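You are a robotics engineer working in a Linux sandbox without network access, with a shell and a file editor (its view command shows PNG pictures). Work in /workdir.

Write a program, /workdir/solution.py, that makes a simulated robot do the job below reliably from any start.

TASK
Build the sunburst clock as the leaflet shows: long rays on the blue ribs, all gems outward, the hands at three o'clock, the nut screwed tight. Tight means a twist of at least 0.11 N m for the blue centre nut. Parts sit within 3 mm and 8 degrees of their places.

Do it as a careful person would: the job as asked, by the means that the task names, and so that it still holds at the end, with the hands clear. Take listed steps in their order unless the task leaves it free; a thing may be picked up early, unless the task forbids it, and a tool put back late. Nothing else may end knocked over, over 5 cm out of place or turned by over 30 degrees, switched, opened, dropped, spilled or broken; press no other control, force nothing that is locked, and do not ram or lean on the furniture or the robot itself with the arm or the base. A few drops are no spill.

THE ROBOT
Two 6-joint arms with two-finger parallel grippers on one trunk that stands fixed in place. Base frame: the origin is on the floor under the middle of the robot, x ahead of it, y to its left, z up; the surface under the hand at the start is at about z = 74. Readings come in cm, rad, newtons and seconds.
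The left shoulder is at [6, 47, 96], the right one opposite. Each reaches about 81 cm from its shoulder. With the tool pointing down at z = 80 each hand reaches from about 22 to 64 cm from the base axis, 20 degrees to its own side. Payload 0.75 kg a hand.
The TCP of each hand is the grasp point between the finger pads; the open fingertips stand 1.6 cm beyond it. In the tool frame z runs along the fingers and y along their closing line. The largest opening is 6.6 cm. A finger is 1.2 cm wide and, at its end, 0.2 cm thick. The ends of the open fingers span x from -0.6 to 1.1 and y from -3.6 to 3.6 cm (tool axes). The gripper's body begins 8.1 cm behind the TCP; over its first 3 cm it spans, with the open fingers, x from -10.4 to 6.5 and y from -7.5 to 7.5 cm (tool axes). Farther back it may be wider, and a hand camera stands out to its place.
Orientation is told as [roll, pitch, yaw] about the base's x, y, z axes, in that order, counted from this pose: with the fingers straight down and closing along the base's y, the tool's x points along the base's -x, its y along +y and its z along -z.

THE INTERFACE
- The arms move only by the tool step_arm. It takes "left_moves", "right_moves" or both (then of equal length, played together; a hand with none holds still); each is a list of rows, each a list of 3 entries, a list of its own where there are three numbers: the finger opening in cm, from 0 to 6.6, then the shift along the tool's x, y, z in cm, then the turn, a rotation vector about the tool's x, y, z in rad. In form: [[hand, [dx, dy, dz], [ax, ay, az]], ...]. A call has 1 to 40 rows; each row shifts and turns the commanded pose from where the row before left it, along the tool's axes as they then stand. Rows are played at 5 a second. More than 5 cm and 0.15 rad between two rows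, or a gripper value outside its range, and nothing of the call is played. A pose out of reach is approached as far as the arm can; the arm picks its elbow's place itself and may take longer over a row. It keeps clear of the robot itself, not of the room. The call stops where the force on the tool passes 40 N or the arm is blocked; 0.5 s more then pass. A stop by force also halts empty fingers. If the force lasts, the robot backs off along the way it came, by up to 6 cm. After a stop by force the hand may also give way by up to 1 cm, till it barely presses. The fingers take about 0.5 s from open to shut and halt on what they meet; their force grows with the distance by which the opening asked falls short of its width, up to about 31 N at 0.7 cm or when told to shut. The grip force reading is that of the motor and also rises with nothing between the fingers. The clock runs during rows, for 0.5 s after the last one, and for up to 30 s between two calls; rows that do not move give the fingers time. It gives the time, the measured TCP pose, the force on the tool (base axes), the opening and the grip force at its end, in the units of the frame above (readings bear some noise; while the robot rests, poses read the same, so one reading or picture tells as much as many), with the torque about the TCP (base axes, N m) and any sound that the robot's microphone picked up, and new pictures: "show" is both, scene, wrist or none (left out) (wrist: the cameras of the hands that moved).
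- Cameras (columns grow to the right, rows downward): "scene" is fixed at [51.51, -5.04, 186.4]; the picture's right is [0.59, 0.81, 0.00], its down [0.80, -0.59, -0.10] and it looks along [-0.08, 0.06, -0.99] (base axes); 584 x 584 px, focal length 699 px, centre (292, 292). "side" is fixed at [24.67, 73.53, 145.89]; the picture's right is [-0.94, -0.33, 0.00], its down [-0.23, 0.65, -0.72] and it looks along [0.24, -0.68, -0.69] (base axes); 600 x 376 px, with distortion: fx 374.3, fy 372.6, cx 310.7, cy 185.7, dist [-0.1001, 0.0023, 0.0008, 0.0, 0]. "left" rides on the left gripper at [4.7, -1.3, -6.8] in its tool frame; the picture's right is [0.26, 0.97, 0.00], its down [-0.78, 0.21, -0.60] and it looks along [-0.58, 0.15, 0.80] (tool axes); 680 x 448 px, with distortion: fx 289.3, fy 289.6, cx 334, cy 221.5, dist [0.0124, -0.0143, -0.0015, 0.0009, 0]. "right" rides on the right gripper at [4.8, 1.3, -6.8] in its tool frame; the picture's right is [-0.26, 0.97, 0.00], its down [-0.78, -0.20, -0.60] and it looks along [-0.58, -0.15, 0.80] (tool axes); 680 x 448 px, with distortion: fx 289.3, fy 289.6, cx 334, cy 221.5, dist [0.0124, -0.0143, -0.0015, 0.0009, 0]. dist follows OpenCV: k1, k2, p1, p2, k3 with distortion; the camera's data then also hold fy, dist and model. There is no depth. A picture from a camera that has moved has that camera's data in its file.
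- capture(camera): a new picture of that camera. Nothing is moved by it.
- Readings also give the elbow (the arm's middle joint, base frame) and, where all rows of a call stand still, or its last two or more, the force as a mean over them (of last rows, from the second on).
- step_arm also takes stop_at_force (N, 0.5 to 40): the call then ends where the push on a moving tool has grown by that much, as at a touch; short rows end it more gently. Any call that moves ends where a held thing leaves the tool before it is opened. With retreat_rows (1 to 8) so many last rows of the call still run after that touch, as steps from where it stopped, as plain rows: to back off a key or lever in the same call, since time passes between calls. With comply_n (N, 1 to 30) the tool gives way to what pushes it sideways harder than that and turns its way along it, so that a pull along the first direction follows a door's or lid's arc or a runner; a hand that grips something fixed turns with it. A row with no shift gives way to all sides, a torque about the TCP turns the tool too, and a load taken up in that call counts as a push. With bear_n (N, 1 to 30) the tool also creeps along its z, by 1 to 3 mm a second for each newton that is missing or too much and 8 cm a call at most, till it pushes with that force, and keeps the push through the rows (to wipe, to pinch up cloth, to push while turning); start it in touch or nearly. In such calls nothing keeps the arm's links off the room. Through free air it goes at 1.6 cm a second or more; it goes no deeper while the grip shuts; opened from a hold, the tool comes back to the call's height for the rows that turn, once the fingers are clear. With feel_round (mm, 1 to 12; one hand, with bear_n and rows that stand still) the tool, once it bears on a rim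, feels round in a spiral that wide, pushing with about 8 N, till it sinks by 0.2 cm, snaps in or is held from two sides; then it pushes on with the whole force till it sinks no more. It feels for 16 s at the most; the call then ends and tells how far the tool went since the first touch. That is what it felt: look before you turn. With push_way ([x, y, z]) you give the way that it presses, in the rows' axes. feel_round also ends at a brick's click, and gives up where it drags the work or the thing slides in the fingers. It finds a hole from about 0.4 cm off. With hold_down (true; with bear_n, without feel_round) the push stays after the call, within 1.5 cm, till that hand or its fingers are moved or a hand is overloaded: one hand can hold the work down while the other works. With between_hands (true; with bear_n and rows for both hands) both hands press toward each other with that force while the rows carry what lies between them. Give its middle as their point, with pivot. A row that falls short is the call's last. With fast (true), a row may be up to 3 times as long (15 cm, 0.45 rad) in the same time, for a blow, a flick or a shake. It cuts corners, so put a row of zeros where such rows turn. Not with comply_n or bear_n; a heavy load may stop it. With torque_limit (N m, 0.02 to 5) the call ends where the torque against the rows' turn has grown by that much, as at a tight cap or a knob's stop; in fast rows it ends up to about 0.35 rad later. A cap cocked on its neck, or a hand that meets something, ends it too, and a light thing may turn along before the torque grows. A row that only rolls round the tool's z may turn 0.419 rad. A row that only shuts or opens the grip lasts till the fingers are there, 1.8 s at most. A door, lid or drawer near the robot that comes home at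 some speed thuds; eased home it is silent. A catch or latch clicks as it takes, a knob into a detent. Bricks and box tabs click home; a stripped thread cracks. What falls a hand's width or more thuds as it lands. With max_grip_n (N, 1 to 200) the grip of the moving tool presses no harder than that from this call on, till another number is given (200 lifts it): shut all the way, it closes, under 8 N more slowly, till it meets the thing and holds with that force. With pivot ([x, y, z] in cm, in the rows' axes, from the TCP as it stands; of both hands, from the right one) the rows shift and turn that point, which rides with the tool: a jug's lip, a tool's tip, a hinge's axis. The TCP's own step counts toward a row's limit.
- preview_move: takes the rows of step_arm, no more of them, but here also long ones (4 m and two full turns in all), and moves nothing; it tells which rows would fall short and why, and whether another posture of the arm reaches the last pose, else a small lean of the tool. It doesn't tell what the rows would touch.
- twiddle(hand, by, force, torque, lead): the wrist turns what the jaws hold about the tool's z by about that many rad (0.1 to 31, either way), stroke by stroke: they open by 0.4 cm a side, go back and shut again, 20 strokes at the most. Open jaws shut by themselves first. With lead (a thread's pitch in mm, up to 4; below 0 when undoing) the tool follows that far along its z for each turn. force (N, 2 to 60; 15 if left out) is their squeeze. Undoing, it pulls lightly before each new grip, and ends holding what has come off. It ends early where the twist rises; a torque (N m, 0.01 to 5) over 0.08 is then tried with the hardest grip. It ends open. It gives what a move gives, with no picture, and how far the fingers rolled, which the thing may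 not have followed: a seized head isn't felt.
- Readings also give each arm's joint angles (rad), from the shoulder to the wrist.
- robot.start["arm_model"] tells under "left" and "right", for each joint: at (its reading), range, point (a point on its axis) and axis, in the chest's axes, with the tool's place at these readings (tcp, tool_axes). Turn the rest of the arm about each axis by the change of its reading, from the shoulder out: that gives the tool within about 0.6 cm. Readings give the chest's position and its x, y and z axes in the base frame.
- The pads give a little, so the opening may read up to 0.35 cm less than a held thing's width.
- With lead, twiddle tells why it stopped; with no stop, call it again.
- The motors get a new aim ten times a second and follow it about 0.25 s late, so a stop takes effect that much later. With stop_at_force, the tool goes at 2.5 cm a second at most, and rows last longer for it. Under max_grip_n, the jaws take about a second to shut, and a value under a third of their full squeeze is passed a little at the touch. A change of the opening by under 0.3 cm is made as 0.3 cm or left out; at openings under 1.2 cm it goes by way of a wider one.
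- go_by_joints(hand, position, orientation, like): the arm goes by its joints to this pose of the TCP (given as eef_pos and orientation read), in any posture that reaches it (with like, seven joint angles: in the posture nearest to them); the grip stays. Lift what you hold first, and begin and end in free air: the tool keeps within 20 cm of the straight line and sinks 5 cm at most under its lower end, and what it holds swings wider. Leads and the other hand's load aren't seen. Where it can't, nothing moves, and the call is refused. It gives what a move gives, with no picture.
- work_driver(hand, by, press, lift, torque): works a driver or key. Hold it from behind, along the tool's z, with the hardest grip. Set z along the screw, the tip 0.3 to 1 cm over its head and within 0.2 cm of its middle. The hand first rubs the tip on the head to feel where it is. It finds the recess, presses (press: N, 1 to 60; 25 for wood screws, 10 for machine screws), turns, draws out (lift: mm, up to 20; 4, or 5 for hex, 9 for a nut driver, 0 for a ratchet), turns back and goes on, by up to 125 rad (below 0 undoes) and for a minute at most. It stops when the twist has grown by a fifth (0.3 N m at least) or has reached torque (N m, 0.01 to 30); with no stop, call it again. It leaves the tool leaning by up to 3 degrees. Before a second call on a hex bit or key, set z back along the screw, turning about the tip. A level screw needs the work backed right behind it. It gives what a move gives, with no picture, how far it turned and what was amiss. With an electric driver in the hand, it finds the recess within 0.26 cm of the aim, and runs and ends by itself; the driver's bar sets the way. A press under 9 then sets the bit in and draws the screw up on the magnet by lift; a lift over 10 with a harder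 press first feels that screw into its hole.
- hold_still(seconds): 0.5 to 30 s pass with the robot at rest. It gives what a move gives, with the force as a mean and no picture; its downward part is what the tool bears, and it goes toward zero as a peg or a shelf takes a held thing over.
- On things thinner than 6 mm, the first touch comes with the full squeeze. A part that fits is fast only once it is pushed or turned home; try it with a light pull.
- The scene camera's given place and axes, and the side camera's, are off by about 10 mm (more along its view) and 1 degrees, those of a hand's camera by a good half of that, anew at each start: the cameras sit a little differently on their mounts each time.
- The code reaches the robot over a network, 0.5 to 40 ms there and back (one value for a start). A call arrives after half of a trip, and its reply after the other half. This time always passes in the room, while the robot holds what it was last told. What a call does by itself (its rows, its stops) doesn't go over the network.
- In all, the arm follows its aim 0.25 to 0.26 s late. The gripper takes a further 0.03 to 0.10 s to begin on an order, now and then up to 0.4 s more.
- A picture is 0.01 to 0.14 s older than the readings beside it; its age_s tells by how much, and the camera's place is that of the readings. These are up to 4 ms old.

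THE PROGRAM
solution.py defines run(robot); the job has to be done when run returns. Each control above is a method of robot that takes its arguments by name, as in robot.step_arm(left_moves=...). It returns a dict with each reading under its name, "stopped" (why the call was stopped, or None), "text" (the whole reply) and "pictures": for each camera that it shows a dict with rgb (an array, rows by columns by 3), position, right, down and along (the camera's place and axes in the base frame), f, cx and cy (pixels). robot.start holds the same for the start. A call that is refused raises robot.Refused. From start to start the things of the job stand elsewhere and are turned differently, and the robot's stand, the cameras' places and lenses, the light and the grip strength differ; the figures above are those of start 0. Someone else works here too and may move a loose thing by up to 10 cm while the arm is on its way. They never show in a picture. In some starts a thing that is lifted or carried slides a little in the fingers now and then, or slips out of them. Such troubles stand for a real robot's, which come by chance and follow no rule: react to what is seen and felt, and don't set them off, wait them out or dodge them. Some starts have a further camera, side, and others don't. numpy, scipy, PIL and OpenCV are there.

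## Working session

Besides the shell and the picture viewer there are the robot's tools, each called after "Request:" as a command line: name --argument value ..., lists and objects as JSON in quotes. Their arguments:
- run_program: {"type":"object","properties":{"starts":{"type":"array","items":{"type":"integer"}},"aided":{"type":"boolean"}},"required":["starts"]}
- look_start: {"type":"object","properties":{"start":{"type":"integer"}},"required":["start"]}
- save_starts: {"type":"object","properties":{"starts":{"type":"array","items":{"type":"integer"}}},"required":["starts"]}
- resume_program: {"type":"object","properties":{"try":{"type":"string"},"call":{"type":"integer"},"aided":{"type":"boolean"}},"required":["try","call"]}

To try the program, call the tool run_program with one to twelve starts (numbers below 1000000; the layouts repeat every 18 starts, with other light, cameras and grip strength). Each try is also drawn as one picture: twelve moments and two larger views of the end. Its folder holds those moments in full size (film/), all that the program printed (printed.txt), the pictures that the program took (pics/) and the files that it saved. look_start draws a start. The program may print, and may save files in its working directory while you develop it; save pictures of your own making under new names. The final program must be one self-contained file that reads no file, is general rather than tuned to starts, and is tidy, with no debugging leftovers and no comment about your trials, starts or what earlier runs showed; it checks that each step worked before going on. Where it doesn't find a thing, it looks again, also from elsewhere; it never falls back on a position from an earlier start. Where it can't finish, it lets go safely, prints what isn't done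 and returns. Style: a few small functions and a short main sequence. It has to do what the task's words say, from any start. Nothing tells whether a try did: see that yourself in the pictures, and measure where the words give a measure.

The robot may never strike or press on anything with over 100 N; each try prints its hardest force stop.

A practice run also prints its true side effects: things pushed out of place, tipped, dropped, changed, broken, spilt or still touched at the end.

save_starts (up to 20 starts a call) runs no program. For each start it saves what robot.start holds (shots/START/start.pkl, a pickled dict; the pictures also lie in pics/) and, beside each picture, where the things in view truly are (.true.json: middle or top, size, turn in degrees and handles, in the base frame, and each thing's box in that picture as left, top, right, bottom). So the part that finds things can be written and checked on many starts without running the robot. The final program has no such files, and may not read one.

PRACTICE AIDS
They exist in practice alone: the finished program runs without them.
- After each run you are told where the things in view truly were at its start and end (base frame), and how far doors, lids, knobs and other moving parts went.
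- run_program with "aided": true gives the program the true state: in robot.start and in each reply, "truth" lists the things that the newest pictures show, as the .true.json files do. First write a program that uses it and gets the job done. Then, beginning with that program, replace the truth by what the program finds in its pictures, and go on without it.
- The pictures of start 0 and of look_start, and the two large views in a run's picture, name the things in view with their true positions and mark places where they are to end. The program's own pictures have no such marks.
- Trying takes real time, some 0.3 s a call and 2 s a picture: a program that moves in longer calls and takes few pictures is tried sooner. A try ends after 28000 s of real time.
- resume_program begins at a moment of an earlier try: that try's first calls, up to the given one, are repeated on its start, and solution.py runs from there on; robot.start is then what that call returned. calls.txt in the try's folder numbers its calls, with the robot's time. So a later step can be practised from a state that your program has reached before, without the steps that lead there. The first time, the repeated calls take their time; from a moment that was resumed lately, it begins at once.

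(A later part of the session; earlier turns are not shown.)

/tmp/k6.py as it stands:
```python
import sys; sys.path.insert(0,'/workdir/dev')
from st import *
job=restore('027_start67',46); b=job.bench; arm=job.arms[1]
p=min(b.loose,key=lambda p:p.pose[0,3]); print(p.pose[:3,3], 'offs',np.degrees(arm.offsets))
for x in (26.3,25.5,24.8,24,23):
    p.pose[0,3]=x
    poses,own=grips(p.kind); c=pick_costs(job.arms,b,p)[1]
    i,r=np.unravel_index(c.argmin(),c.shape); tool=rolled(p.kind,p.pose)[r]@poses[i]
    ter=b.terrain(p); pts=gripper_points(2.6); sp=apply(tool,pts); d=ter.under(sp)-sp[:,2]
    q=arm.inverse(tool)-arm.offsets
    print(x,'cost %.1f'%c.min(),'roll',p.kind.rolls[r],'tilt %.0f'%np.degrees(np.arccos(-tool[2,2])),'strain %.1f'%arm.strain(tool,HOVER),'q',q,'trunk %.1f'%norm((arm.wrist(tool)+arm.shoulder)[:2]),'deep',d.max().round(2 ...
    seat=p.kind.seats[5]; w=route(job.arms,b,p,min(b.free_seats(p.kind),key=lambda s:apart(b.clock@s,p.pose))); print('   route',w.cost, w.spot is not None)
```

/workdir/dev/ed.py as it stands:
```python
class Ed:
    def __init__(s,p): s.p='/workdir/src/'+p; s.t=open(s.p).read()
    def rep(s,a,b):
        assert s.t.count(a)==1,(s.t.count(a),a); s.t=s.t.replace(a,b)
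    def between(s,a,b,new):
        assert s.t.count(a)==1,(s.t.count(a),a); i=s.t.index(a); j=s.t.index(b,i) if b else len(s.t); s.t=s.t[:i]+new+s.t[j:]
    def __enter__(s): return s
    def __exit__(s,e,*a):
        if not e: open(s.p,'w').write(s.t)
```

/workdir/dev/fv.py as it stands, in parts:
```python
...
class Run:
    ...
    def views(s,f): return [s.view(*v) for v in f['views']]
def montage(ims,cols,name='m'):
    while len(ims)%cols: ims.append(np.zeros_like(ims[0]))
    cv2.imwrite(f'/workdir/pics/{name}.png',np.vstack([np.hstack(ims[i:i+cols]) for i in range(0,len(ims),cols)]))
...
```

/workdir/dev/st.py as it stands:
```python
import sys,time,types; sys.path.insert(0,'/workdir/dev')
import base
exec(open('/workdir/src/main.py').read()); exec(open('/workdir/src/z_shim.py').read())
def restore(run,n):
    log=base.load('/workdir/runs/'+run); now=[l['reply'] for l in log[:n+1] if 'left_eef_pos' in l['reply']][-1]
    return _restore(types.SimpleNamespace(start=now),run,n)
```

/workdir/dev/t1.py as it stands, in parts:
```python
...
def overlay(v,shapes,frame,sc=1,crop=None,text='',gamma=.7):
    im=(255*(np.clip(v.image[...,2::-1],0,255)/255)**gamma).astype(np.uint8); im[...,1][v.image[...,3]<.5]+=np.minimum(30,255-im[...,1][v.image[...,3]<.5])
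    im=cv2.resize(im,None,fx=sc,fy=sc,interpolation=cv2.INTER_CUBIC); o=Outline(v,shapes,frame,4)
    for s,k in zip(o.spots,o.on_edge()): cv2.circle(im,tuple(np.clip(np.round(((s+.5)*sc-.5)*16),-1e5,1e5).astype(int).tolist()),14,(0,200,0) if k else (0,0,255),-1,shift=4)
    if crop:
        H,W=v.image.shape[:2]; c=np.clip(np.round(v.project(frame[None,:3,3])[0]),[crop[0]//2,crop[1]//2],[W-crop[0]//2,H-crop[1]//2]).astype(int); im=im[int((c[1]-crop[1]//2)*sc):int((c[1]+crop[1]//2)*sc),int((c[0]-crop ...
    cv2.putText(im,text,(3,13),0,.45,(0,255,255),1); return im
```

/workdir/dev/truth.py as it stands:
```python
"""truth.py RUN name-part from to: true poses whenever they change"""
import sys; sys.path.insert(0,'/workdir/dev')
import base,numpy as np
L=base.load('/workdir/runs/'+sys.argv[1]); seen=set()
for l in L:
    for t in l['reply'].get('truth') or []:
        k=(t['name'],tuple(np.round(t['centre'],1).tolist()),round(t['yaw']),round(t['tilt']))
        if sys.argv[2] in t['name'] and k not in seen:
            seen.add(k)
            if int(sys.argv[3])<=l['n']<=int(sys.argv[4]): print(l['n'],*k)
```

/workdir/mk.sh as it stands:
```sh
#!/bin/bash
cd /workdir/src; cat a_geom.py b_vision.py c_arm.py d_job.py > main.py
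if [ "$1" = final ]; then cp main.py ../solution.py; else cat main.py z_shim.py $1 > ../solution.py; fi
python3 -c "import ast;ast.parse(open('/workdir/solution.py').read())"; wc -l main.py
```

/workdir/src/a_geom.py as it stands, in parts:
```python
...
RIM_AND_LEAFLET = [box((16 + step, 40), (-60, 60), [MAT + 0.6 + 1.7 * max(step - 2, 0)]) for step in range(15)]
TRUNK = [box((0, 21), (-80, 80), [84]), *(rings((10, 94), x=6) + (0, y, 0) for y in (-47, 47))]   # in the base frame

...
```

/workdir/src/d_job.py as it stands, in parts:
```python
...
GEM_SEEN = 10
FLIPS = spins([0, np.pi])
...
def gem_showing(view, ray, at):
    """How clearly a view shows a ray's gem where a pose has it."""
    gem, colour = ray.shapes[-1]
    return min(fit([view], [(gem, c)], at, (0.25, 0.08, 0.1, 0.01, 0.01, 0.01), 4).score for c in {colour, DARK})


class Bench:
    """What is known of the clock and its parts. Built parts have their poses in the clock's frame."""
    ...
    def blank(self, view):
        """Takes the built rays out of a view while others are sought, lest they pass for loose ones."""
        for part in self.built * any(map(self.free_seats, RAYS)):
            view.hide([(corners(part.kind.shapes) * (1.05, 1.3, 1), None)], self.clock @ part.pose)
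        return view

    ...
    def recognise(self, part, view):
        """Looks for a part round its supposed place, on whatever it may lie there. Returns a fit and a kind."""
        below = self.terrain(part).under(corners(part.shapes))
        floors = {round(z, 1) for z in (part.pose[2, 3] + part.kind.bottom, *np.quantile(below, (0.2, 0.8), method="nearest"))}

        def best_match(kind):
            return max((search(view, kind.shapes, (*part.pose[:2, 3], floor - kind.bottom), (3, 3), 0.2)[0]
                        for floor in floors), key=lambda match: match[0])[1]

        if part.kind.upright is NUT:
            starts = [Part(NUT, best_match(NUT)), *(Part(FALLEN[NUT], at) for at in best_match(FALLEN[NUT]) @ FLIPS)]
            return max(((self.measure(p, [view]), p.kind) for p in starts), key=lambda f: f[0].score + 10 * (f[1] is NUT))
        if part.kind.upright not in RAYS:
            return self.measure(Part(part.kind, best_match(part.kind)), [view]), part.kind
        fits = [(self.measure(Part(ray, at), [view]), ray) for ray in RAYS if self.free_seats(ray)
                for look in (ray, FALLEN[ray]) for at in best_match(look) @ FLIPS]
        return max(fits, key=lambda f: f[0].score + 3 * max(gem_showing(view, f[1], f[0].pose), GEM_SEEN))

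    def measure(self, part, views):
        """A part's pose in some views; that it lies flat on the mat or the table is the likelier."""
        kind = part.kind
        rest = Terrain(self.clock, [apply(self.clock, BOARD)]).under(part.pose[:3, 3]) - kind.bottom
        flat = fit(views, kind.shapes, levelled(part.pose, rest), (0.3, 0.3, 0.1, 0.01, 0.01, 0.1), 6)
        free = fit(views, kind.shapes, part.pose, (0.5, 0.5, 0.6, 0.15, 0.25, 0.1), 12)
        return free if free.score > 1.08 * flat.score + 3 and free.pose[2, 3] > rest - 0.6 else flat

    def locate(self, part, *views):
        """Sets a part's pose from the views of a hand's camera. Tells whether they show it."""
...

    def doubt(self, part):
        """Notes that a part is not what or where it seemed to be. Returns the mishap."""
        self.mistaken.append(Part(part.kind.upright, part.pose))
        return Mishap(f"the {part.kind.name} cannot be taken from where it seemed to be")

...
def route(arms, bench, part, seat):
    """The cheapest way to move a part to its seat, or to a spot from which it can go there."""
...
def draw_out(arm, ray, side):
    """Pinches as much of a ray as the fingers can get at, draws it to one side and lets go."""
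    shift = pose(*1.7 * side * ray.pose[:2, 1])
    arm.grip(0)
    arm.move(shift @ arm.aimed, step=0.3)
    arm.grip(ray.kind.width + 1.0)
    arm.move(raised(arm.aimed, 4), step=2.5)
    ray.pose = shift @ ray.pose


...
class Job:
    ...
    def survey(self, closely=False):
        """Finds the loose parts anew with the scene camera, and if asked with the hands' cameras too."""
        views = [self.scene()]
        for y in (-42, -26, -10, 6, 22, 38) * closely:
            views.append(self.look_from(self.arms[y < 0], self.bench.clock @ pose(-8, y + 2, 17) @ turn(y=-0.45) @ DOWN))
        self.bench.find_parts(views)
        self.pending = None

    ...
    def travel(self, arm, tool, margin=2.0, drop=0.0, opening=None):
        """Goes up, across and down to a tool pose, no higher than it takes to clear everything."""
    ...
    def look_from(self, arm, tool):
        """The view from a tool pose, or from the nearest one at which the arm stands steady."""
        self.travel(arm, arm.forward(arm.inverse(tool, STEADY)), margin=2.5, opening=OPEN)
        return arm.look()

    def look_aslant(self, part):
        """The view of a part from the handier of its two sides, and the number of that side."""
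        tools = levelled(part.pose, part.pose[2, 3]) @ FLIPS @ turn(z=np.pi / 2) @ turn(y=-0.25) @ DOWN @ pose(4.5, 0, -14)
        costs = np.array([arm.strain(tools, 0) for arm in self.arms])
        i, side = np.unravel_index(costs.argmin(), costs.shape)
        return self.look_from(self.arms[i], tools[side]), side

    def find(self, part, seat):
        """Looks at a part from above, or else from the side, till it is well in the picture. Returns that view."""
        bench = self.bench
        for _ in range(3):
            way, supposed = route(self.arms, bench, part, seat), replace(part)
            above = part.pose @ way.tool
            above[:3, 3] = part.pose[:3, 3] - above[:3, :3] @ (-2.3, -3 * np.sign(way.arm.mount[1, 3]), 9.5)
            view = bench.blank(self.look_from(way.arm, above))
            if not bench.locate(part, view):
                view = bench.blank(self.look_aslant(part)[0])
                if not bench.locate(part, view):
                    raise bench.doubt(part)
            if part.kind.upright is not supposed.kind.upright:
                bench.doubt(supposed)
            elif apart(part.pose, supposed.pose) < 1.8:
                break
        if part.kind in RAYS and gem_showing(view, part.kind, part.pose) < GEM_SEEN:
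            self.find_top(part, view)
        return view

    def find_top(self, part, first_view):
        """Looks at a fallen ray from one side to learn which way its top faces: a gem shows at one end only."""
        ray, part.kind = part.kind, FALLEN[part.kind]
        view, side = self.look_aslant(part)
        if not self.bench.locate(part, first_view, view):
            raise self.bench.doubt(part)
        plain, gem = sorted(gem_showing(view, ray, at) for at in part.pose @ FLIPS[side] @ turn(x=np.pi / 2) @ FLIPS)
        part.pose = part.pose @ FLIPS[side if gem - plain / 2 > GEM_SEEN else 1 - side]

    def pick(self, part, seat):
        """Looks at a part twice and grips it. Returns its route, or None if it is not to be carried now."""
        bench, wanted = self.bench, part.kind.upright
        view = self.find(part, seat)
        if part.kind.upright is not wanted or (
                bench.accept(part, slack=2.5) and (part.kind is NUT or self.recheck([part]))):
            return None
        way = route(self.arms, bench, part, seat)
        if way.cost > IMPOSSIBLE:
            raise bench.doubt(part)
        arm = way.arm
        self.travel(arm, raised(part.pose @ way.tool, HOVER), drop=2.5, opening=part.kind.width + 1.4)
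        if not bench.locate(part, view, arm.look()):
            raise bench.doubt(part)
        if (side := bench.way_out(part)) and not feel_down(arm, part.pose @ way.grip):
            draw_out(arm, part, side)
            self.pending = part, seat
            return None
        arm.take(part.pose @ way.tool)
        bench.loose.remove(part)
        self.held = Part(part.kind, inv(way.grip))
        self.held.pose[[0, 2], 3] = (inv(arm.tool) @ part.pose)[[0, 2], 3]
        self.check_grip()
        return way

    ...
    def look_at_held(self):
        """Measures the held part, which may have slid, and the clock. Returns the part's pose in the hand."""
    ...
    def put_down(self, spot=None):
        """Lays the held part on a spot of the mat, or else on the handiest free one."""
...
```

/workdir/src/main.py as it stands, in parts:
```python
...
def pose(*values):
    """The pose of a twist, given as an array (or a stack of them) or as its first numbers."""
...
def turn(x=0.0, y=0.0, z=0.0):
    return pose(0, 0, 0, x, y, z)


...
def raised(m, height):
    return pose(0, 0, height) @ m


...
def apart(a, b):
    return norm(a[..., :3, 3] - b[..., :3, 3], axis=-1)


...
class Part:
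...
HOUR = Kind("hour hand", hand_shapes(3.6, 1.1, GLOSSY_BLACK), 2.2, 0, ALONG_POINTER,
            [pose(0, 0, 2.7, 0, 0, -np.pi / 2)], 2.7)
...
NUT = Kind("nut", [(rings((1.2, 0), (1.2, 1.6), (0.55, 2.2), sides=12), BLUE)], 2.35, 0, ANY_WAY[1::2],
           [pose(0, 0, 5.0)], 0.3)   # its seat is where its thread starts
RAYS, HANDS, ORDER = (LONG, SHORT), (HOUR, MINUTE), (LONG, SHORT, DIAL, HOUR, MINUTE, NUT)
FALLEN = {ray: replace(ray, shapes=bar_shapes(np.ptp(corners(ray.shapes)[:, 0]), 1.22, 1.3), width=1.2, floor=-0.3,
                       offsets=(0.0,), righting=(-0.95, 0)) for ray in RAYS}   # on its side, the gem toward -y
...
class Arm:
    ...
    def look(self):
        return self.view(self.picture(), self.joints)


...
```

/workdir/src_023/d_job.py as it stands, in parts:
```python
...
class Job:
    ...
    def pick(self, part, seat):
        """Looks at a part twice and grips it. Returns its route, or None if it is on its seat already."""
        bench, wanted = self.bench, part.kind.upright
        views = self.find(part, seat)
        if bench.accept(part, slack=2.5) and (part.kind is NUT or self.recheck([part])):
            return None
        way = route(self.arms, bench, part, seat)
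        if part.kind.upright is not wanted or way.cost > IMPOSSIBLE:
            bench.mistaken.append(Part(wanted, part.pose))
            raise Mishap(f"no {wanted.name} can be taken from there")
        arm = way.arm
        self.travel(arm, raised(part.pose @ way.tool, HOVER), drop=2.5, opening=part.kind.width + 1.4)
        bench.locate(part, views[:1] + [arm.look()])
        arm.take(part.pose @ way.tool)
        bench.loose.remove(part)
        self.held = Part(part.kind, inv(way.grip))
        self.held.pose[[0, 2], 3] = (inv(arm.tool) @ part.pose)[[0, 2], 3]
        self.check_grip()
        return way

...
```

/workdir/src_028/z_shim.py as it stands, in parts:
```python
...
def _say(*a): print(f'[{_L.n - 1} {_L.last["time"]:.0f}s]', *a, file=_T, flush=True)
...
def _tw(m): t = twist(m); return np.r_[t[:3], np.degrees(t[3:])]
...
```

View /workdir/start0/pics/000_side.png

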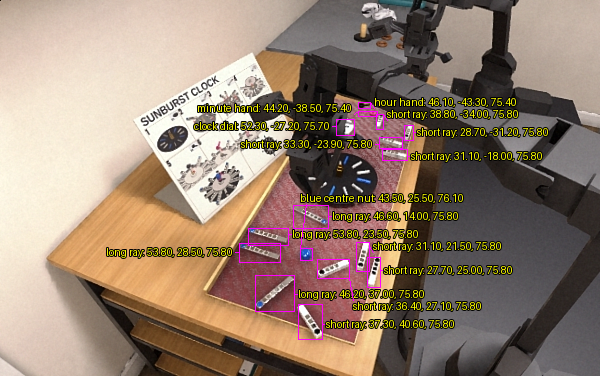

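```bash
cd /workdir; sed -i 's/TRUNK = \[box((0, 21)/TRUNK = [box((0, 20)/' src/a_geom.py; sed -i 's/shift = pose(\*1.7 \* side/shift = pose(*1.4 * side/' src/d_job.py; ./mk.sh; python3 /tmp/k6.py; cat dev/fv.py; grep -n "nut" runs/028_start40/trace.txt | grep "locate\|route\|fit measure" | cut -c1-200 | head -30
```

```text
1214 main.py
[ 24.56 -40.53  74.55] offs [ 0.61  0.26 -0.13 -2.18  1.4   2.93]
26.3 cost 11.8 roll 0 tilt 0 strain 0.0 q [ 0.38  0.41  2.4   0.02  0.31 -1.21] trunk 46.7 deep 0.78 [-0.16 -1.47  1.6 ] [ 27.78 -38.55  74.15]
   route 11.763272756136129 False
25.5 cost 12.0 roll 0 tilt 0 strain 0.3 q [ 0.4   0.39  2.43  0.02  0.3  -1.19] trunk 46.3 deep 0.78 [-0.16 -1.47  1.6 ] [ 26.98 -38.55  74.15]
   route 12.046992775062098 False
24.8 cost 2.1 roll -0.1 tilt 6 strain 0.1 q [0.34 0.41 2.39 0.11 0.41 1.82] trunk 47.6 deep -0.05 [1.04 1.91 0.57] [ 26.79 -38.33  74.99]
   route 2.112664191452044 False
24 cost 37.1 roll -0.1 tilt 6 strain 0.1 q [0.36 0.4  2.42 0.12 0.39 1.82] trunk 47.2 deep 2.33 [ 2.27 -4.54 -5.5 ] [ 20.19 -37.02  81.67]
   route 37.076455908459714 False
23 cost 79.7 roll -0.1 tilt 6 strain 0.1 q [ 0.4   0.39  2.44  0.13  0.38 -1.29] trunk 46.1 deep 5.17 [-1.67  3.35 -2.77] [ 20.09 -36.97  78.83]
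   route 79.65776725749357 False
"""python3 fv.py RUN cols scale w h sel...   sel: n (call number; best fit there) or by=name filter"""
import sys; sys.path.insert(0,'/workdir/dev')
from t1 import *
def loadall(path):
    out=[]; f=open(path,'rb')
    while True:
        try: out.append(pickle.load(f))
        except EOFError: return out
class Run:
    def __init__(s,run):
        run=run if '/' in run else '/workdir/runs/'+run
        s.log=base.load(run); s.recs=loadall(run+'/fits.pkl'); s.fits=[r for r in s.recs if r['what']=='fit' and r['views'][-1][0]]
    def view(s,n,place,hidden):
        v=View(pic(s.log[n[0]]['reply']['pictures'][n[1]]),place)
        for h in hidden: v.hide(*h)
        return v
    def views(s,f): return [s.view(*v) for v in f['views']]
def montage(ims,cols,name='m'):
    while len(ims)%cols: ims.append(np.zeros_like(ims[0]))
    cv2.imwrite(f'/workdir/pics/{name}.png',np.vstack([np.hstack(ims[i:i+cols]) for i in range(0,len(ims),cols)]))
if __name__=='__main__':
    cols,sc,w,h=int(sys.argv[1]),float(sys.argv[2]),int(sys.argv[3]),int(sys.argv[4]); ims=[]
    for a in sys.argv[5:]:
        if '_start' in a: r=Run(a); continue
        if a.isdigit(): F=[max([f for f in r.fits if f['n']==int(a)],key=lambda f:f['score'])]
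        else: F=[f for f in r.fits if all(k in f['by']+' '+f['name'] for k in a.split(','))]
        for f in F: ims.append(overlay(r.views(f)[-1],f['shapes'],f['pose'],sc,(w,h),f"{f['n']} {f['by']} {f['support']:.2f}",gamma=1))
    montage(ims,cols)
1316:[540 1275s] route minute hand [ 51.76 -48.54  75.07] right grip [-0.44 -0.12  1.81] tilt 6 to [0. 0.] None
1317:[542 1279s]       fit measure minute hand 1 sup 0.77/0.77 sc 84 at [ 51.72 -48.59  75.06] moved [ 0.15 -0.05 -0.02  0.01  0.   -0.56]
1318:[542 1279s]       fit measure minute hand 1 sup 0.77/0.77 sc 87 at [ 51.74 -48.61  75.07] moved [ 0.18 -0.07 -0.03 -0.64 -0.62 -0.46]
1319:[542 1279s]    located minute hand [ 51.72 -48.59  75.06   0.01   0.    -0.56] tilt 0
1320:[542 1279s] route minute hand [ 51.72 -48.59  75.06] right grip [-0.44 -0.12  1.81] tilt 6 to [0. 0.] None
1321:[544 1281s]       fit measure minute hand 2 sup 0.88/0.94 sc 287 at [ 51.7 -48.6  75.1] moved [-0.01 -0.01  0.03 -0.    0.06 -0.  ]
1322:[544 1281s]       fit measure minute hand 2 sup 0.88/0.94 sc 286 at [ 51.7  -48.6   75.09] moved [-0.02 -0.01  0.03  0.69 -0.36  0.01]
1323:[544 1281s]    located minute hand [ 51.7  -48.6   75.1   -0.     0.06  -0.56] tilt 0
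1339:[557 1309s] route nut [53.76 18.46 75.07] left grip [0.08 0.02 1.8 ] tilt 0 to [0. 0.] [40.32  0.45 75.07  0.    0.   89.9 ]
1340:[560 1324s]       fit measure nut 1 sup 0.97/0.97 sc 65 at [53.8  18.69 75.08] moved [-0.01 -0.17  0.    0.04  0.05 -0.09]
1341:[560 1324s]       fit measure nut 1 sup 1.00/1.00 sc 66 at [53.8  18.7  75.08] moved [-0.   -0.16 -0.02 -0.09  0.25 -0.68]
1342:[560 1324s]    located nut [53.8  18.69 75.08  0.03  0.06 14.91] tilt 0
1343:[560 1324s] route nut [53.8  18.69 75.08] left grip [-0.02  0.08  1.8 ] tilt 0 to [0. 0.] [40.32  0.45 75.07  0.    0.   -0.1 ]
1344:[562 1329s]       fit measure nut 2 sup 0.84/0.77 sc 143 at [53.88 18.73 75.  ] moved [ 0.08  0.02 -0.07 -0.04  0.2  -1.7 ]
1345:[562 1329s]       fit measure nut 2 sup 0.91/0.90 sc 146 at [53.86 18.69 74.94] moved [ 0.06 -0.01 -0.13 -4.37  1.38 -1.11]
1346:[562 1329s]    located nut [53.88 18.73 75.   -0.07  0.19 13.21] tilt 0
1355:[570 1342s] route nut [40.32  0.45 75.07] right grip [-0.04 -0.04  1.85] tilt 6 to [0. 0.] None
1356:[573 1355s]       fit measure nut 1 sup 0.97/0.97 sc 53 at [40.4   0.89 75.06] moved [-0.11  0.07 -0.01 -0.02  0.04  0.42]
1357:[573 1355s]       fit measure nut 1 sup 0.94/0.94 sc 52 at [40.44  0.9  74.98] moved [-0.07  0.06 -0.12 -0.38 -0.38  0.54]
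1358:[573 1355s]    located nut [40.4   0.89 75.06 -0.02  0.03 15.42] tilt 0
1359:[573 1355s] route nut [40.4   0.89 75.06] right grip [-0.04 -0.04  1.85] tilt 6 to [0. 0.] None
1360:[575 1358s]       fit measure nut 2 sup 0.81/0.74 sc 114 at [40.39  0.82 75.05] moved [-0.03 -0.06 -0.02 -0.   -0.01  1.11]
1361:[575 1358s]       fit measure nut 2 sup 0.80/0.72 sc 115 at [40.39  0.83 75.03] moved [-0.03 -0.06 -0.03  0.17  0.61  1.28]
1362:[575 1358s]    located nut [40.39  0.82 75.05 -0.   -0.01 16.53] tilt 0
1387:[596 1386s] route nut [ 53.42 -12.19  82.23] right grip [-0.01 -0.05  1.85] tilt 6 to [0. 0.] None
1388:[598 1392s]       fit measure nut 1 sup 0.04/0.04 sc -9 at [ 54.49 -11.56  75.07] moved [-0.01 -0.18 -0.    0.01 -0.04 -0.31]
1389:[598 1392s]       fit measure nut 1 sup 0.16/0.16 sc 0 at [ 54.6  -11.07  82.9 ] moved [ 0.29  0.22  0.3  -1.64  3.73 -0.33]
1391:[600 1394s]       fit measure nut 1 sup 0.00/0.00 sc -6 at [51.52 -9.67 75.07] moved [-0.1  -0.07 -0.01  0.08  0.03 -0.34]
1392:[600 1394s]       fit measure nut 1 sup 0.28/0.28 sc 2 at [51.72 -9.63 82.39] moved [ 0.1  -0.04 -0.21  0.99 -0.45 -0.19]
1398:[617 1425s] route nut [ 46.57 -15.82  78.38] right grip [-0.15 -0.15  1.84] tilt 6 to [0. 0.] None
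```

```bash
cd /workdir; cat > /tmp/k7.py <<'EOF'
import sys,glob; sys.path.insert(0,'/workdir/dev')
import fv
from fv import *
import st
ims=[]
for run in sorted(glob.glob('/workdir/runs/02[38]_start*')):
    r=Run(run); name=run.split('/')[-1]
    states=[s for s in r.recs if s['what']=='state']
    seen=set()
    for f in r.fits:
        if f['name']=='nut' and f['by']=='measure' and len(f['views'])==1 and f['n'] not in seen:
            seen.add(f['n']); s=[s for s in states if s['n']<=f['n']][-1]
            b=Bench(s['clock']); K=[*ORDER,*FALLEN.values()]; b.built=[Part(K[k], min(K[k].seats, key=lambda s: norm(s - m))) for k, m in s['built']]
            part=Part(NUT,[m for k,m in s['loose'] if k==5][0]) if any(k==5 for k,m in s['loose']) else Part(NUT,f['guess']); v=r.views(f)[0]
            best=max([g for g in r.fits if g['n']==f['n'] and g['name']=='nut'],key=lambda g:g['score'])
            if best['support']>.4 and f['n']>600 and '40' in name: part.pose[:2,3]=best['pose'][:2,3]
            got=[]; old=Bench.measure
            def m(s,p,vs): x=old(s,p,vs); got.append((round(x.score),round(x.support,2))); return x
            Bench.measure=m; found,kind=b.recognise(part,v); Bench.measure=old
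            print(name,f['n'],'upright' if kind is NUT else 'FALLEN',[(int(a),float(c)) for a,c in got],found.pose[:3,3].round(2),flush=True)
            if kind is not NUT or '028_start40' in name: ims.append(overlay(v,kind.shapes,found.pose,2,(130,130),f"{f['n']} {found.support:.2f}",gamma=1))
montage(ims,5)
EOF
python3 /tmp/k7.py
```

```text
Traceback (most recent call last):
  File "/tmp/k7.py", line 13, in <module>
    b=Bench(s['clock']); K=[*ORDER,*FALLEN.values()]; b.built=[Part(K[k], min(K[k].seats, key=lambda s: norm(s - m))) for k, m in s['built']]
      ^^^^^
NameError: name 'Bench' is not defined
```

```bash
cd /workdir; head -12 dev/t1.py; sed -i 's/^import st$/exec(open("\/workdir\/src\/main.py").read())/' /tmp/k7.py; python3 /tmp/k7.py
```

```text
import sys,time,json,glob; sys.path.insert(0,'/workdir/dev')
import base, ba, pickle
exec(''.join(open(f'/workdir/src/{f}.py').read() for f in ('a_geom','b_vision','c_arm')))
class R: pass
def pic(p): return {**p,'rgb':base.img(p)[...,::-1]} if 'png' in p else p
def start(r): return {**r,'pictures':{k:pic(p) for k,p in r['pictures'].items()}}
def truth(s):
    th={}
    for f in sorted(glob.glob(f'/workdir/shots/{s%18}/pics/*.true.json')):
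        for t in json.load(open(f))['things']: th[(t['name'],tuple(t['centre']))]=t
    return list(th.values())
NAME={'long ray':LONG,'short ray':SHORT,'clock dial':DIAL,'hour hand':HOUR,'minute hand':MINUTE,'blue centre nut':NUT}
023_start37 345 upright [(71, 0.88), (61, 0.49), (54, 0.4)] [48.13 19.42 75.05]
023_start37 359 upright [(52, 0.91), (46, 0.44), (40, 0.34)] [35.65  0.81 75.04]
023_start43 461 upright [(54, 1.0), (43, 0.47), (41, 0.41)] [42.1  26.62 75.03]
023_start43 474 upright [(55, 0.91), (45, 0.46), (42, 0.37)] [30.4   2.55 75.01]
023_start50 420 upright [(64, 0.89), (57, 0.64), (59, 0.72)] [51.66 17.18 75.12]
023_start50 433 upright [(58, 0.89), (47, 0.56), (41, 0.44)] [40.97  0.82 75.1 ]
028_start40 560 upright [(65, 0.97), (57, 0.45), (51, 0.42)] [53.81 18.71 75.06]
028_start40 573 upright [(53, 0.97), (42, 0.55), (39, 0.36)] [40.41  0.89 75.07]
028_start40 598 upright [(0, 0.12), (3, 0.16), (2, 0.18)] [ 54.59 -11.06  82.91]
028_start40 600 upright [(2, 0.24), (2, 0.28), (1, 0.28)] [51.73 -9.67 82.41]
028_start40 620 upright [(47, 0.61), (56, 1.0), (47, 0.48)] [ 45.86 -15.75  78.37]
028_start40 638 upright [(52, 0.53), (59, 0.88), (53, 0.61)] [ 57.55 -26.46  75.06]
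028_start40 646 upright [(48, 0.45), (58, 0.86), (48, 0.56)] [ 57.53 -26.49  75.06]
028_start40 654 upright [(2, 0.11), (5, 0.1), (1, 0.14)] [ 41.6  -10.14  75.31]
028_start40 656 upright [(3, 0.13), (2, 0.04), (4, 0.04)] [ 39.91 -10.34  74.65]
028_start40 676 upright [(9, 0.25), (8, 0.18), (3, 0.18)] [53.74  1.98 75.08]
028_start40 679 upright [(4, 0.12), (0, 0.12), (2, 0.16)] [53.42  0.05 74.67]
028_start40 685 upright [(9, 0.15), (10, 0.11), (6, 0.21)] [ 66.6  -11.78  75.07]
028_start40 687 upright [(3, 0.2), (1, 0.22), (4, 0.17)] [67.5  -9.09 75.93]
028_start40 693 upright [(4, 0.19), (3, 0.21), (2, 0.18)] [ 52.83 -24.43  74.94]
028_start40 695 upright [(31, 0.24), (28, 0.3), (28, 0.17)] [ 57.11 -28.17  78.17]
028_start40 701 upright [(51, 0.45), (58, 0.85), (51, 0.53)] [ 57.49 -26.48  75.06]
028_start57 473 upright [(51, 1.0), (41, 0.44), (40, 0.42)] [49.93 30.47 74.84]
028_start57 487 upright [(58, 0.83), (50, 0.32), (47, 0.41)] [36.97 10.75 74.79]
028_start67 359 upright [(56, 0.91), (47, 0.59), (42, 0.41)] [42.07 20.64 74.92]
028_start67 373 upright [(57, 0.91), (48, 0.57), (43, 0.39)] [30.03  5.09 74.92]
028_start69 380 upright [(58, 0.97), (47, 0.5), (44, 0.36)] [41.41 19.23 75.24]
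028_start69 395 upright [(61, 0.94), (52, 0.44), (48, 0.44)] [35.71 -1.29 75.27]
```

```bash
cd /workdir; cat > /tmp/e3.py <<'EOF'
import sys; sys.path.insert(0,'/workdir/dev')
from ed import Ed
with Ed('d_job.py') as e:
    e.between('''        if part.kind.upright is NUT:
            starts =''','''        fits = [(self.measure(Part(ray''','''        kind = part.kind.upright
        if kind not in RAYS:
            starts = [Part(kind, best_match(kind))]
            if kind is NUT:
                starts += [Part(FALLEN[NUT], at) for at in best_match(FALLEN[NUT]) @ FLIPS]
            return max(((self.measure(p, [view]), p.kind) for p in starts), key=lambda f: f[0].score * f[0].support)
''')
    e.rep('''    def doubt(self, part):''','''    def confirm(self, part, *views):
        if not self.locate(part, *views):
            raise self.doubt(part)

    def doubt(self, part):''')
    e.between('''    def find(self, part, seat):''','''    def pick(self''','''    def find(self, part, seat):
        """Looks at a part from above till it is well in the picture, and from the side in case of doubt."""
        bench = self.bench
        for _ in range(3):
            way, supposed = route(self.arms, bench, part, seat), replace(part)
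            above = part.pose @ way.tool
            above[:3, 3] = part.pose[:3, 3] - above[:3, :3] @ (-2.3, -3 * np.sign(way.arm.mount[1, 3]), 9.5)
            views = [bench.blank(self.look_from(way.arm, above))]
            if not bench.locate(part, *views):
                views = [bench.blank(self.look_aslant(part)[0])]
                bench.confirm(part, *views)
            if part.kind.upright is not supposed.kind.upright:
                bench.doubt(supposed)
            elif apart(part.pose, supposed.pose) < 1.8:
                break
        if part.kind in RAYS and gem_showing(views[0], part.kind, part.pose) < GEM_SEEN:
            self.find_top(part, views[0])
        elif part.pose[2, 2] < 0.99:
            views.append(self.look_aslant(part)[0])
            bench.confirm(part, *views)
        return views

    def find_top(self, part, first_view):
        """Looks at a fallen ray from one side to learn which way its top faces: a gem shows at one end only."""
        ray, part.kind = part.kind, FALLEN[part.kind]
        view, side = self.look_aslant(part)
        self.bench.confirm(part, first_view, view)
        plain, gem = sorted(gem_showing(view, ray, at) for at in part.pose @ FLIPS[side] @ turn(x=np.pi / 2) @ FLIPS)
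        part.pose = part.pose @ FLIPS[side if gem - plain / 2 > GEM_SEEN else 1 - side]

''')
    e.rep("        view = self.find(part, seat)\n","        views = self.find(part, seat)\n")
    e.rep('''        if not bench.locate(part, view, arm.look()):
            raise bench.doubt(part)
''','''        bench.confirm(part, *views, arm.look())
''')
EOF
python3 /tmp/e3.py; cat > /tmp/x2.py <<'EOF'
def _build(job):
    b=job.bench
    for kind in (HOUR,):
        p=[p for p in b.loose if p.kind is kind][0]
        w=job.pick(p,kind.seats[0])
        job.travel(w.arm, raised(w.arm.aimed,3))
        _say('IN HAND',_tw(job.look_at_held()), _tw(job.held.pose))
        job.put_down()
        job.active.look()
    job.survey()
Job.build=_build
EOF
./mk.sh /tmp/x2.py
```

```text
1219 main.py
```

Request:
run_program --starts '[44,62]' --aided true

```text
start 44: the program ran to its end; ended at 117 s after 52 calls; force stops 0; side effects: none; picture: runs/029_start44/film.png
truly, at the start (base frame, cm): long ray middle [49.6, 39.0, 75.8], turned -69.0 degrees; short ray middle [31.1, -32.5, 75.8], turned -43.0 degrees; short ray middle [34.6, -26.4, 75.8], turned -88.0 degrees; long ray middle [53.8, 33.5, 75.8], turned -91.0 degrees; short ray middle [37.1, -20.8, 75.8], turned -68.0 degrees; short ray middle [36.2, -14.8, 75.8], turned -122.0 degrees; long ray middle [53.8, 28.5, 75.8], turned -90.0 degrees; short ray middle [38.4, 43.6, 75.8], turned -87.0 degrees; short ray middle [34.0, 33.9, 75.8], turned 78.0 degrees; long ray middle [54.0, 21.7, 75.8], turned -53.0 degrees; short ray middle [34.5, 28.5, 75.8], turned -92.0 degrees; short ray middle [39.4, 18.6, 75.8], turned 91.0 degrees; clock dial middle [51.0, -22.0, 75.7], turned -84.0 degrees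; hour hand middle [54.7, -41.2, 75.0], turned 141.0 degrees; minute hand middle [44.2, -33.5, 75.4], turned -90.0 degrees; blue centre nut middle [45.6, 32.3, 76.1], turned 8.0 degrees
truly, at the end (base frame, cm): long ray middle [49.6, 39.0, 75.8], turned -69.0 degrees; short ray middle [31.1, -32.5, 75.8], turned -43.0 degrees; short ray middle [34.6, -26.4, 75.8], turned -88.0 degrees; long ray middle [53.8, 33.5, 75.8], turned -91.0 degrees; short ray middle [37.1, -20.8, 75.8], turned -68.0 degrees; short ray middle [36.2, -14.8, 75.8], turned -122.0 degrees; long ray middle [53.8, 28.5, 75.8], turned -90.0 degrees; short ray middle [38.4, 43.6, 75.8], turned -87.0 degrees; short ray middle [34.0, 33.9, 75.8], turned 78.0 degrees; long ray middle [54.0, 21.7, 75.8], turned -53.0 degrees; short ray middle [34.5, 28.5, 75.8], turned -92.0 degrees; short ray middle [39.4, 18.6, 75.8], turned 91.0 degrees; clock dial middle [51.0, -22.0, 75.7], turned -84.0 degrees; hour hand middle [44.7, -12.4, 75.4], turned 28.0 degrees; minute hand middle [44.2, -33.5, 75.4], turned -90.0 degrees; blue centre nut middle [45.6, 32.3, 76.1], turned 8.0 degrees
cpu 11 sim 117.5 calls 53

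start 62: the program ran to its end; ended at 114 s after 52 calls; force stops 0; side effects: none; picture: runs/029_start62/film.png
truly, at the start (base frame, cm): long ray middle [49.6, 39.0, 75.8], turned -69.0 degrees; short ray middle [31.1, -32.5, 75.8], turned -43.0 degrees; short ray middle [34.6, -26.4, 75.8], turned -88.0 degrees; long ray middle [53.8, 33.5, 75.8], turned -91.0 degrees; short ray middle [37.1, -20.8, 75.8], turned -68.0 degrees; short ray middle [36.2, -14.8, 75.8], turned -122.0 degrees; long ray middle [53.8, 28.5, 75.8], turned -90.0 degrees; short ray middle [38.4, 43.6, 75.8], turned -87.0 degrees; short ray middle [34.0, 33.9, 75.8], turned 78.0 degrees; long ray middle [54.0, 21.7, 75.8], turned -53.0 degrees; short ray middle [34.5, 28.5, 75.8], turned -92.0 degrees; short ray middle [39.4, 18.6, 75.8], turned 91.0 degrees; clock dial middle [51.0, -22.0, 75.7], turned -84.0 degrees; hour hand middle [54.7, -41.2, 75.0], turned 141.0 degrees; minute hand middle [44.2, -33.5, 75.4], turned -90.0 degrees; blue centre nut middle [45.6, 32.3, 76.1], turned 8.0 degrees
truly, at the end (base frame, cm): long ray middle [49.6, 39.0, 75.8], turned -69.0 degrees; short ray middle [31.1, -32.5, 75.8], turned -43.0 degrees; short ray middle [34.6, -26.4, 75.8], turned -88.0 degrees; long ray middle [53.8, 33.5, 75.8], turned -91.0 degrees; short ray middle [37.1, -20.8, 75.8], turned -68.0 degrees; short ray middle [36.2, -14.8, 75.8], turned -122.0 degrees; long ray middle [53.8, 28.5, 75.8], turned -90.0 degrees; short ray middle [38.4, 43.6, 75.8], turned -87.0 degrees; short ray middle [34.0, 33.9, 75.8], turned 78.0 degrees; long ray middle [54.0, 21.7, 75.8], turned -53.0 degrees; short ray middle [34.5, 28.5, 75.8], turned -92.0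 degrees; short ray middle [39.4, 18.6, 75.8], turned 91.0 degrees; clock dial middle [51.0, -22.0, 75.7], turned -84.0 degrees; hour hand middle [52.8, -33.3, 75.4], turned -91.0 degrees; minute hand middle [44.2, -33.5, 75.4], turned -90.0 degrees; blue centre nut middle [45.6, 32.3, 76.1], turned 8.0 degrees
cpu 11 sim 114.1 calls 53
```

```bash
cd /workdir; for s in 44 62; do tail -n +36 runs/029_start$s/trace.txt | cut -c1-220; python3 dev/truth.py 029_start$s "hour hand" 30 53; done; python3 dev/fv.py 4 2 170 130 029_start44 measure look_at_held 029_start62 measure look_at_held
```

```text
[35 82s]       fit measure hour hand 1 sup 0.45/0.45 sc 31 at [ 55.51 -40.47  74.  ] moved [ 0.25 -0.43  0.02  0.07  0.13  4.38]
[35 82s]       fit measure hour hand 1 sup 0.57/0.57 sc 46 at [ 55.88 -40.48  75.13] moved [-0.01 -0.17  0.13  0.86 15.08  0.68]
[35 82s]    located hour hand [  55.88  -40.48   75.13   18.11    6.32 -133.36] tilt 15
[37 85s]       fit measure hour hand 2 sup 0.42/0.57 sc 67 at [ 55.97 -40.77  73.96] moved [ 0.15  0.27 -0.01 -0.03  0.06 -7.73]
[37 85s]       fit measure hour hand 2 sup 0.65/0.78 sc 96 at [ 55.69 -40.4   74.75] moved [ 0.17 -0.2  -0.34 -6.7   1.33  0.6 ]
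[37 85s]    located hour hand [  55.69  -40.4    74.75   16.29   14.58 -131.57] tilt 17
[37 85s] route hour hand [ 55.69 -40.4   74.75] right grip [0.19 0.05 1.88] tilt 6 to [0. 0.] [ 30.56  -5.47  74.98   0.     0.   -89.9 ]
[39 91s]       fit measure hour hand 3 sup 0.29/0.36 sc 100 at [ 55.39 -40.48  74.01] moved [ 0.27 -0.16  0.03  0.12  0.19  4.31]
[39 91s]       fit measure hour hand 3 sup 0.63/0.69 sc 162 at [ 55.58 -40.36  74.78] moved [ 0.04 -0.11  0.03 -6.64 -0.21  1.23]
[39 91s]    located hour hand [  55.58  -40.36   74.78   12.75   21.74 -128.97] tilt 20
[40 92s]       glide right [ 55.43 -41.17  77.18] err mm [-3.93  1.93 -2.12] deg [-0.09  0.15  0.07] lag [-2.92  3.84 -1.64] F [-7.9, 0.1, 1.8]
[41 93s]       glide right [ 55.43 -41.17  76.48] err mm [ 0.37  0.24 -0.63] deg [-0.02  0.18  0.08] lag [-2.53  4.09 -2.27] F [-8.3, -0.6, 1.9]
[42 94s]    grip 0 2.05 [ 55.47 -41.22  76.42]
[44 96s]       fit look_at_held held 1 sup 0.89/0.89 sc 125 at [ 55.54 -40.76  78.3 ] moved [-0.13 -0.03 -0.05 -0.09  0.74  1.66]
[44 96s]       fit look_at_held held 1 sup 0.89/0.89 sc 126 at [ 55.53 -40.76  78.28] moved [-0.14 -0.04 -0.03  0.01  0.41  1.54]
[44 96s]       fit follow_clock clock 1 sup 0.00/0.00 sc -0 at [43.54  3.56 77.08] moved [-0.  0.  0.  0.  0. -0.]
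[44 96s] IN HAND [   0.32   -0.02    1.76   25.1  -171.47   -1.06] [   0.44    0.      1.81   22.72 -172.56   -1.19]
[46 106s]       glide right [ 45.4  -13.27  77.52] err mm [-0.43 -0.   -0.93] deg [ 0.25  0.03 -0.15] lag [0.41 1.82 4.69] F [-1.1, -0.5, 1.3]
[47 107s]       glide right [ 45.4  -13.27  76.72] err mm [-1.63 -1.41 -0.62] deg [-0.15  0.43 -0.19] lag [-1.23  0.43  4.06] F [-3.1, -3.0, 3.4]
[48 109s]    grip 3.2 3.25 [ 45.27 -13.38  76.67]
[49 111s] PUT DOWN hour hand [ 45.57 -13.44  74.98]
[52 118s] parts 0 built nut(45.5,32.3,15) dial(51.3,-22.0,10) minute hand(42.3,-33.5,0) hour hand(45.5,-13.5,120) long ray(54.0,21.8,35) long ray(49.5,39.0,20) long ray(53.8,33.5,0) long ray(53.8,28.5,0) short ray(31.3,-
42 hour hand (54.7, -41.3, 75.0) 139 20
43 hour hand (54.7, -41.4, 78.0) 139 20
45 hour hand (45.0, -12.0, 78.0) 28 1
46 hour hand (44.9, -12.2, 76.3) 28 1
47 hour hand (44.7, -12.3, 75.5) 28 2
48 hour hand (44.7, -12.4, 75.4) 28 0
[35 83s]       fit measure hour hand 1 sup 0.40/0.40 sc 37 at [ 55.41 -40.57  74.04] moved [ 0.29 -0.29  0.02 -0.08  0.02  4.26]
[35 83s]       fit measure hour hand 1 sup 0.60/0.60 sc 48 at [ 55.68 -40.5   74.94] moved [ 0.05 -0.14 -0.06 -0.31 14.49  1.19]
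[35 83s]    located hour hand [  55.68  -40.5    74.94   16.82    7.39 -132.93] tilt 14
[37 86s]       fit measure hour hand 2 sup 0.34/0.53 sc 65 at [ 55.94 -40.75  74.01] moved [ 0.    0.36 -0.02 -0.04  0.03 -7.32]
[37 86s]       fit measure hour hand 2 sup 0.68/0.81 sc 96 at [ 55.59 -40.39  74.85] moved [ 0.01 -0.14 -0.09 -8.78  2.07  1.55]
[37 86s]    located hour hand [  55.59  -40.39   74.85   14.8    18.18 -129.72] tilt 19
[37 86s] route hour hand [ 55.59 -40.39  74.85] right grip [0.17 0.1  1.88] tilt 6 to [0. 0.] [ 30.61  -5.52  75.03   0.     0.   -59.72]
[39 91s]       fit measure hour hand 3 sup 0.42/0.48 sc 114 at [ 55.41 -40.6   74.06] moved [ 0.28  0.    0.04 -0.03  0.31  1.28]
[39 91s]       fit measure hour hand 3 sup 0.68/0.71 sc 168 at [ 55.54 -40.41  74.85] moved [ 0.05 -0.03  0.01 -4.94 -0.05  0.15]
[39 91s]    located hour hand [  55.54  -40.41   74.85   12.17   23.66 -128.43] tilt 21
[40 93s]       glide right [ 55.47 -41.27  77.23] err mm [-3.2  -0.77 -2.83] deg [-0.03  0.26 -0.06] lag [-5.23  2.57 -2.95] F [-8.3, -1.3, 1.7]
[41 94s]       glide right [ 55.47 -41.27  76.53] err mm [1.02 0.84 0.27] deg [0.13 0.24 0.34] lag [-4.2  3.4 -2.7] F [-7.7, -1.0, 1.2]
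[42 95s]    grip 0 2.05 [ 55.66 -41.18  76.53]
[44 97s]       fit look_at_held held 1 sup 0.86/0.86 sc 92 at [ 55.7  -40.52  78.46] moved [-0.01 -0.01  0.04 -0.03  0.63  0.81]
[44 97s]       fit look_at_held held 1 sup 0.84/0.84 sc 92 at [ 55.7  -40.52  78.47] moved [-0.01 -0.01  0.03  0.24  1.72  0.69]
[44 97s]       fit follow_clock clock 1 sup 0.00/0.00 sc -0 at [43.56  3.55 77.13] moved [0. 0. 0. 0. 0. 0.]
[44 97s] IN HAND [   0.26   -0.01    1.86   46.1  -167.32   -2.5 ] [   0.26   -0.      1.82   45.08 -168.25   -2.36]
[46 104s]       glide right [ 51.81 -33.38  77.56] err mm [-0.22  0.49  0.48] deg [ 0.27 -0.2   0.06] lag [-0.95  3.42  3.03] F [1.0, -0.6, 2.7]
[47 104s]       glide right [ 51.81 -33.38  76.76] err mm [-1.3  -0.68  0.22] deg [-0.2   0.18 -0.07] lag [-2.24  2.76  3.23] F [-4.6, -1.9, 8.0]
[48 107s]    grip 3.2 3.14 [ 51.67 -33.42  76.81]
[49 109s] PUT DOWN hour hand [ 51.75 -33.41  75.03]
[52 114s] parts 0 built nut(45.3,32.3,15) minute hand(42.3,-33.2,0) dial(51.3,-22.0,10) hour hand(51.8,-33.0,0) long ray(53.8,21.8,35) long ray(49.3,39.0,20) long ray(53.6,33.5,0) long ray(53.6,28.5,0) short ray(31.6,-32
42 hour hand (54.8, -41.3, 75.0) 140 21
43 hour hand (54.9, -41.2, 78.1) 140 21
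45 hour hand (52.9, -33.0, 77.6) -91 1
46 hour hand (52.9, -33.2, 76.3) -91 0
47 hour hand (52.8, -33.3, 75.4) -92 1
48 hour hand (52.8, -33.3, 75.4) -91 0
```

View /workdir/pics/m.png

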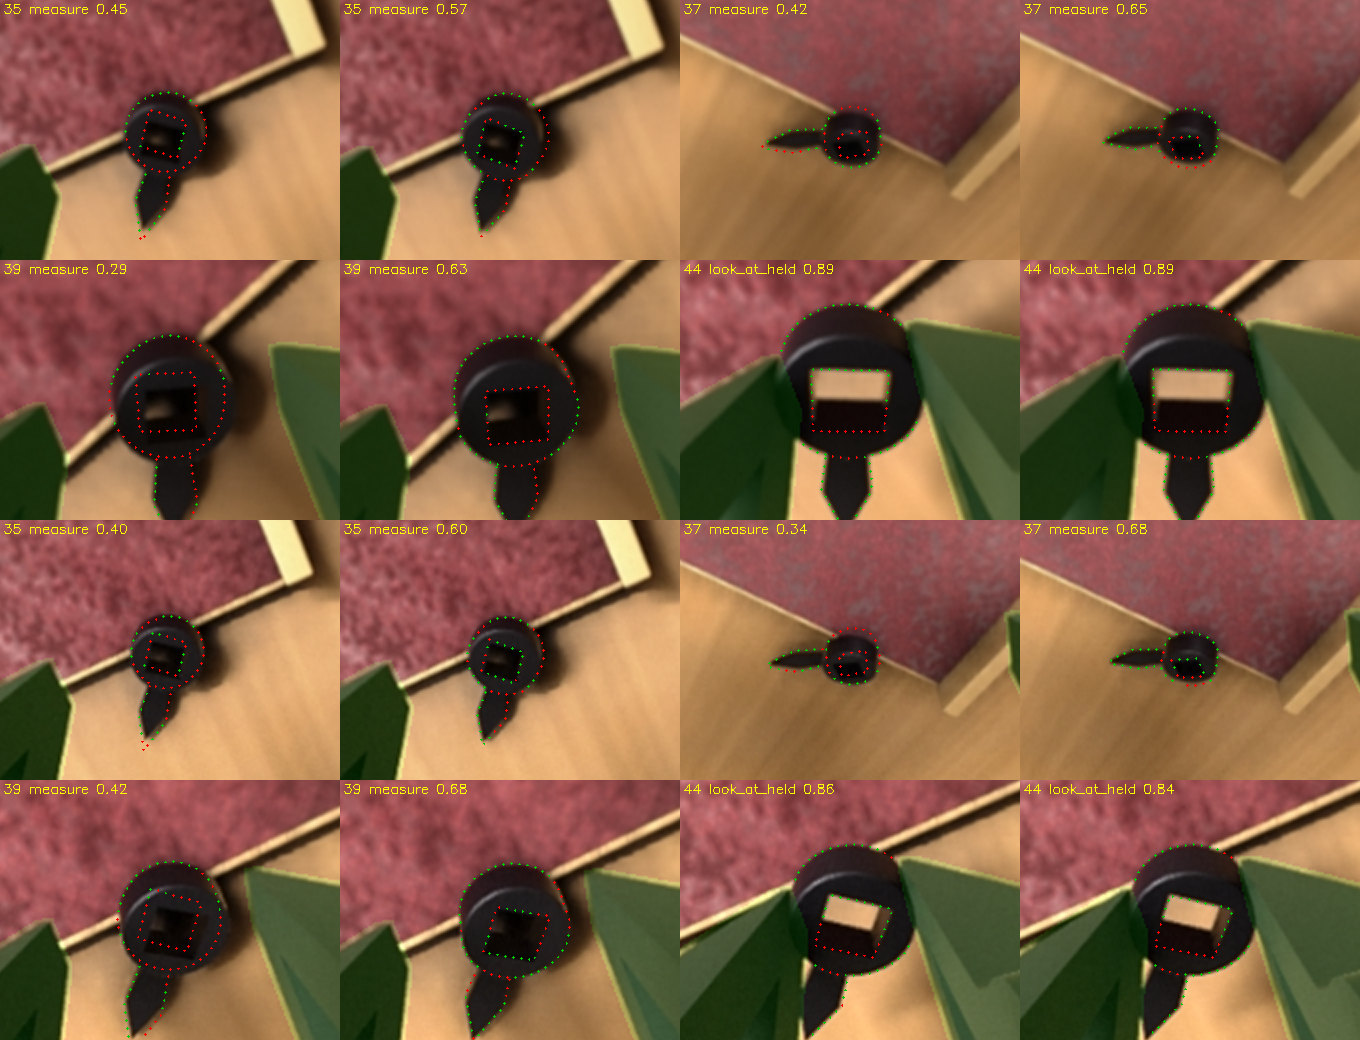

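```bash
cd /workdir; ./mk.sh; cd dev; export OMP_NUM_THREADS=1 OPENBLAS_NUM_THREADS=1; nproc; (echo 5 4 7 13 15 8 11 16 2 6 9 10 17 0 1 3 12 14 | tr ' ' '\n' | xargs -P 2 -I{} sh -c 'echo {} $(python3 sim.py {} 2>&1 | tail -4 | tr "\n" " ") mishaps $(grep -c MISHAP /tmp/sim{}/trace.txt)') > /tmp/simall.txt 2>&1; cat /tmp/simall.txt
```

```text
1219 main.py
1
Still running in the background as job /tmp/bash_jobs.1000/fb4d2c882c26 (pid 9664).
```

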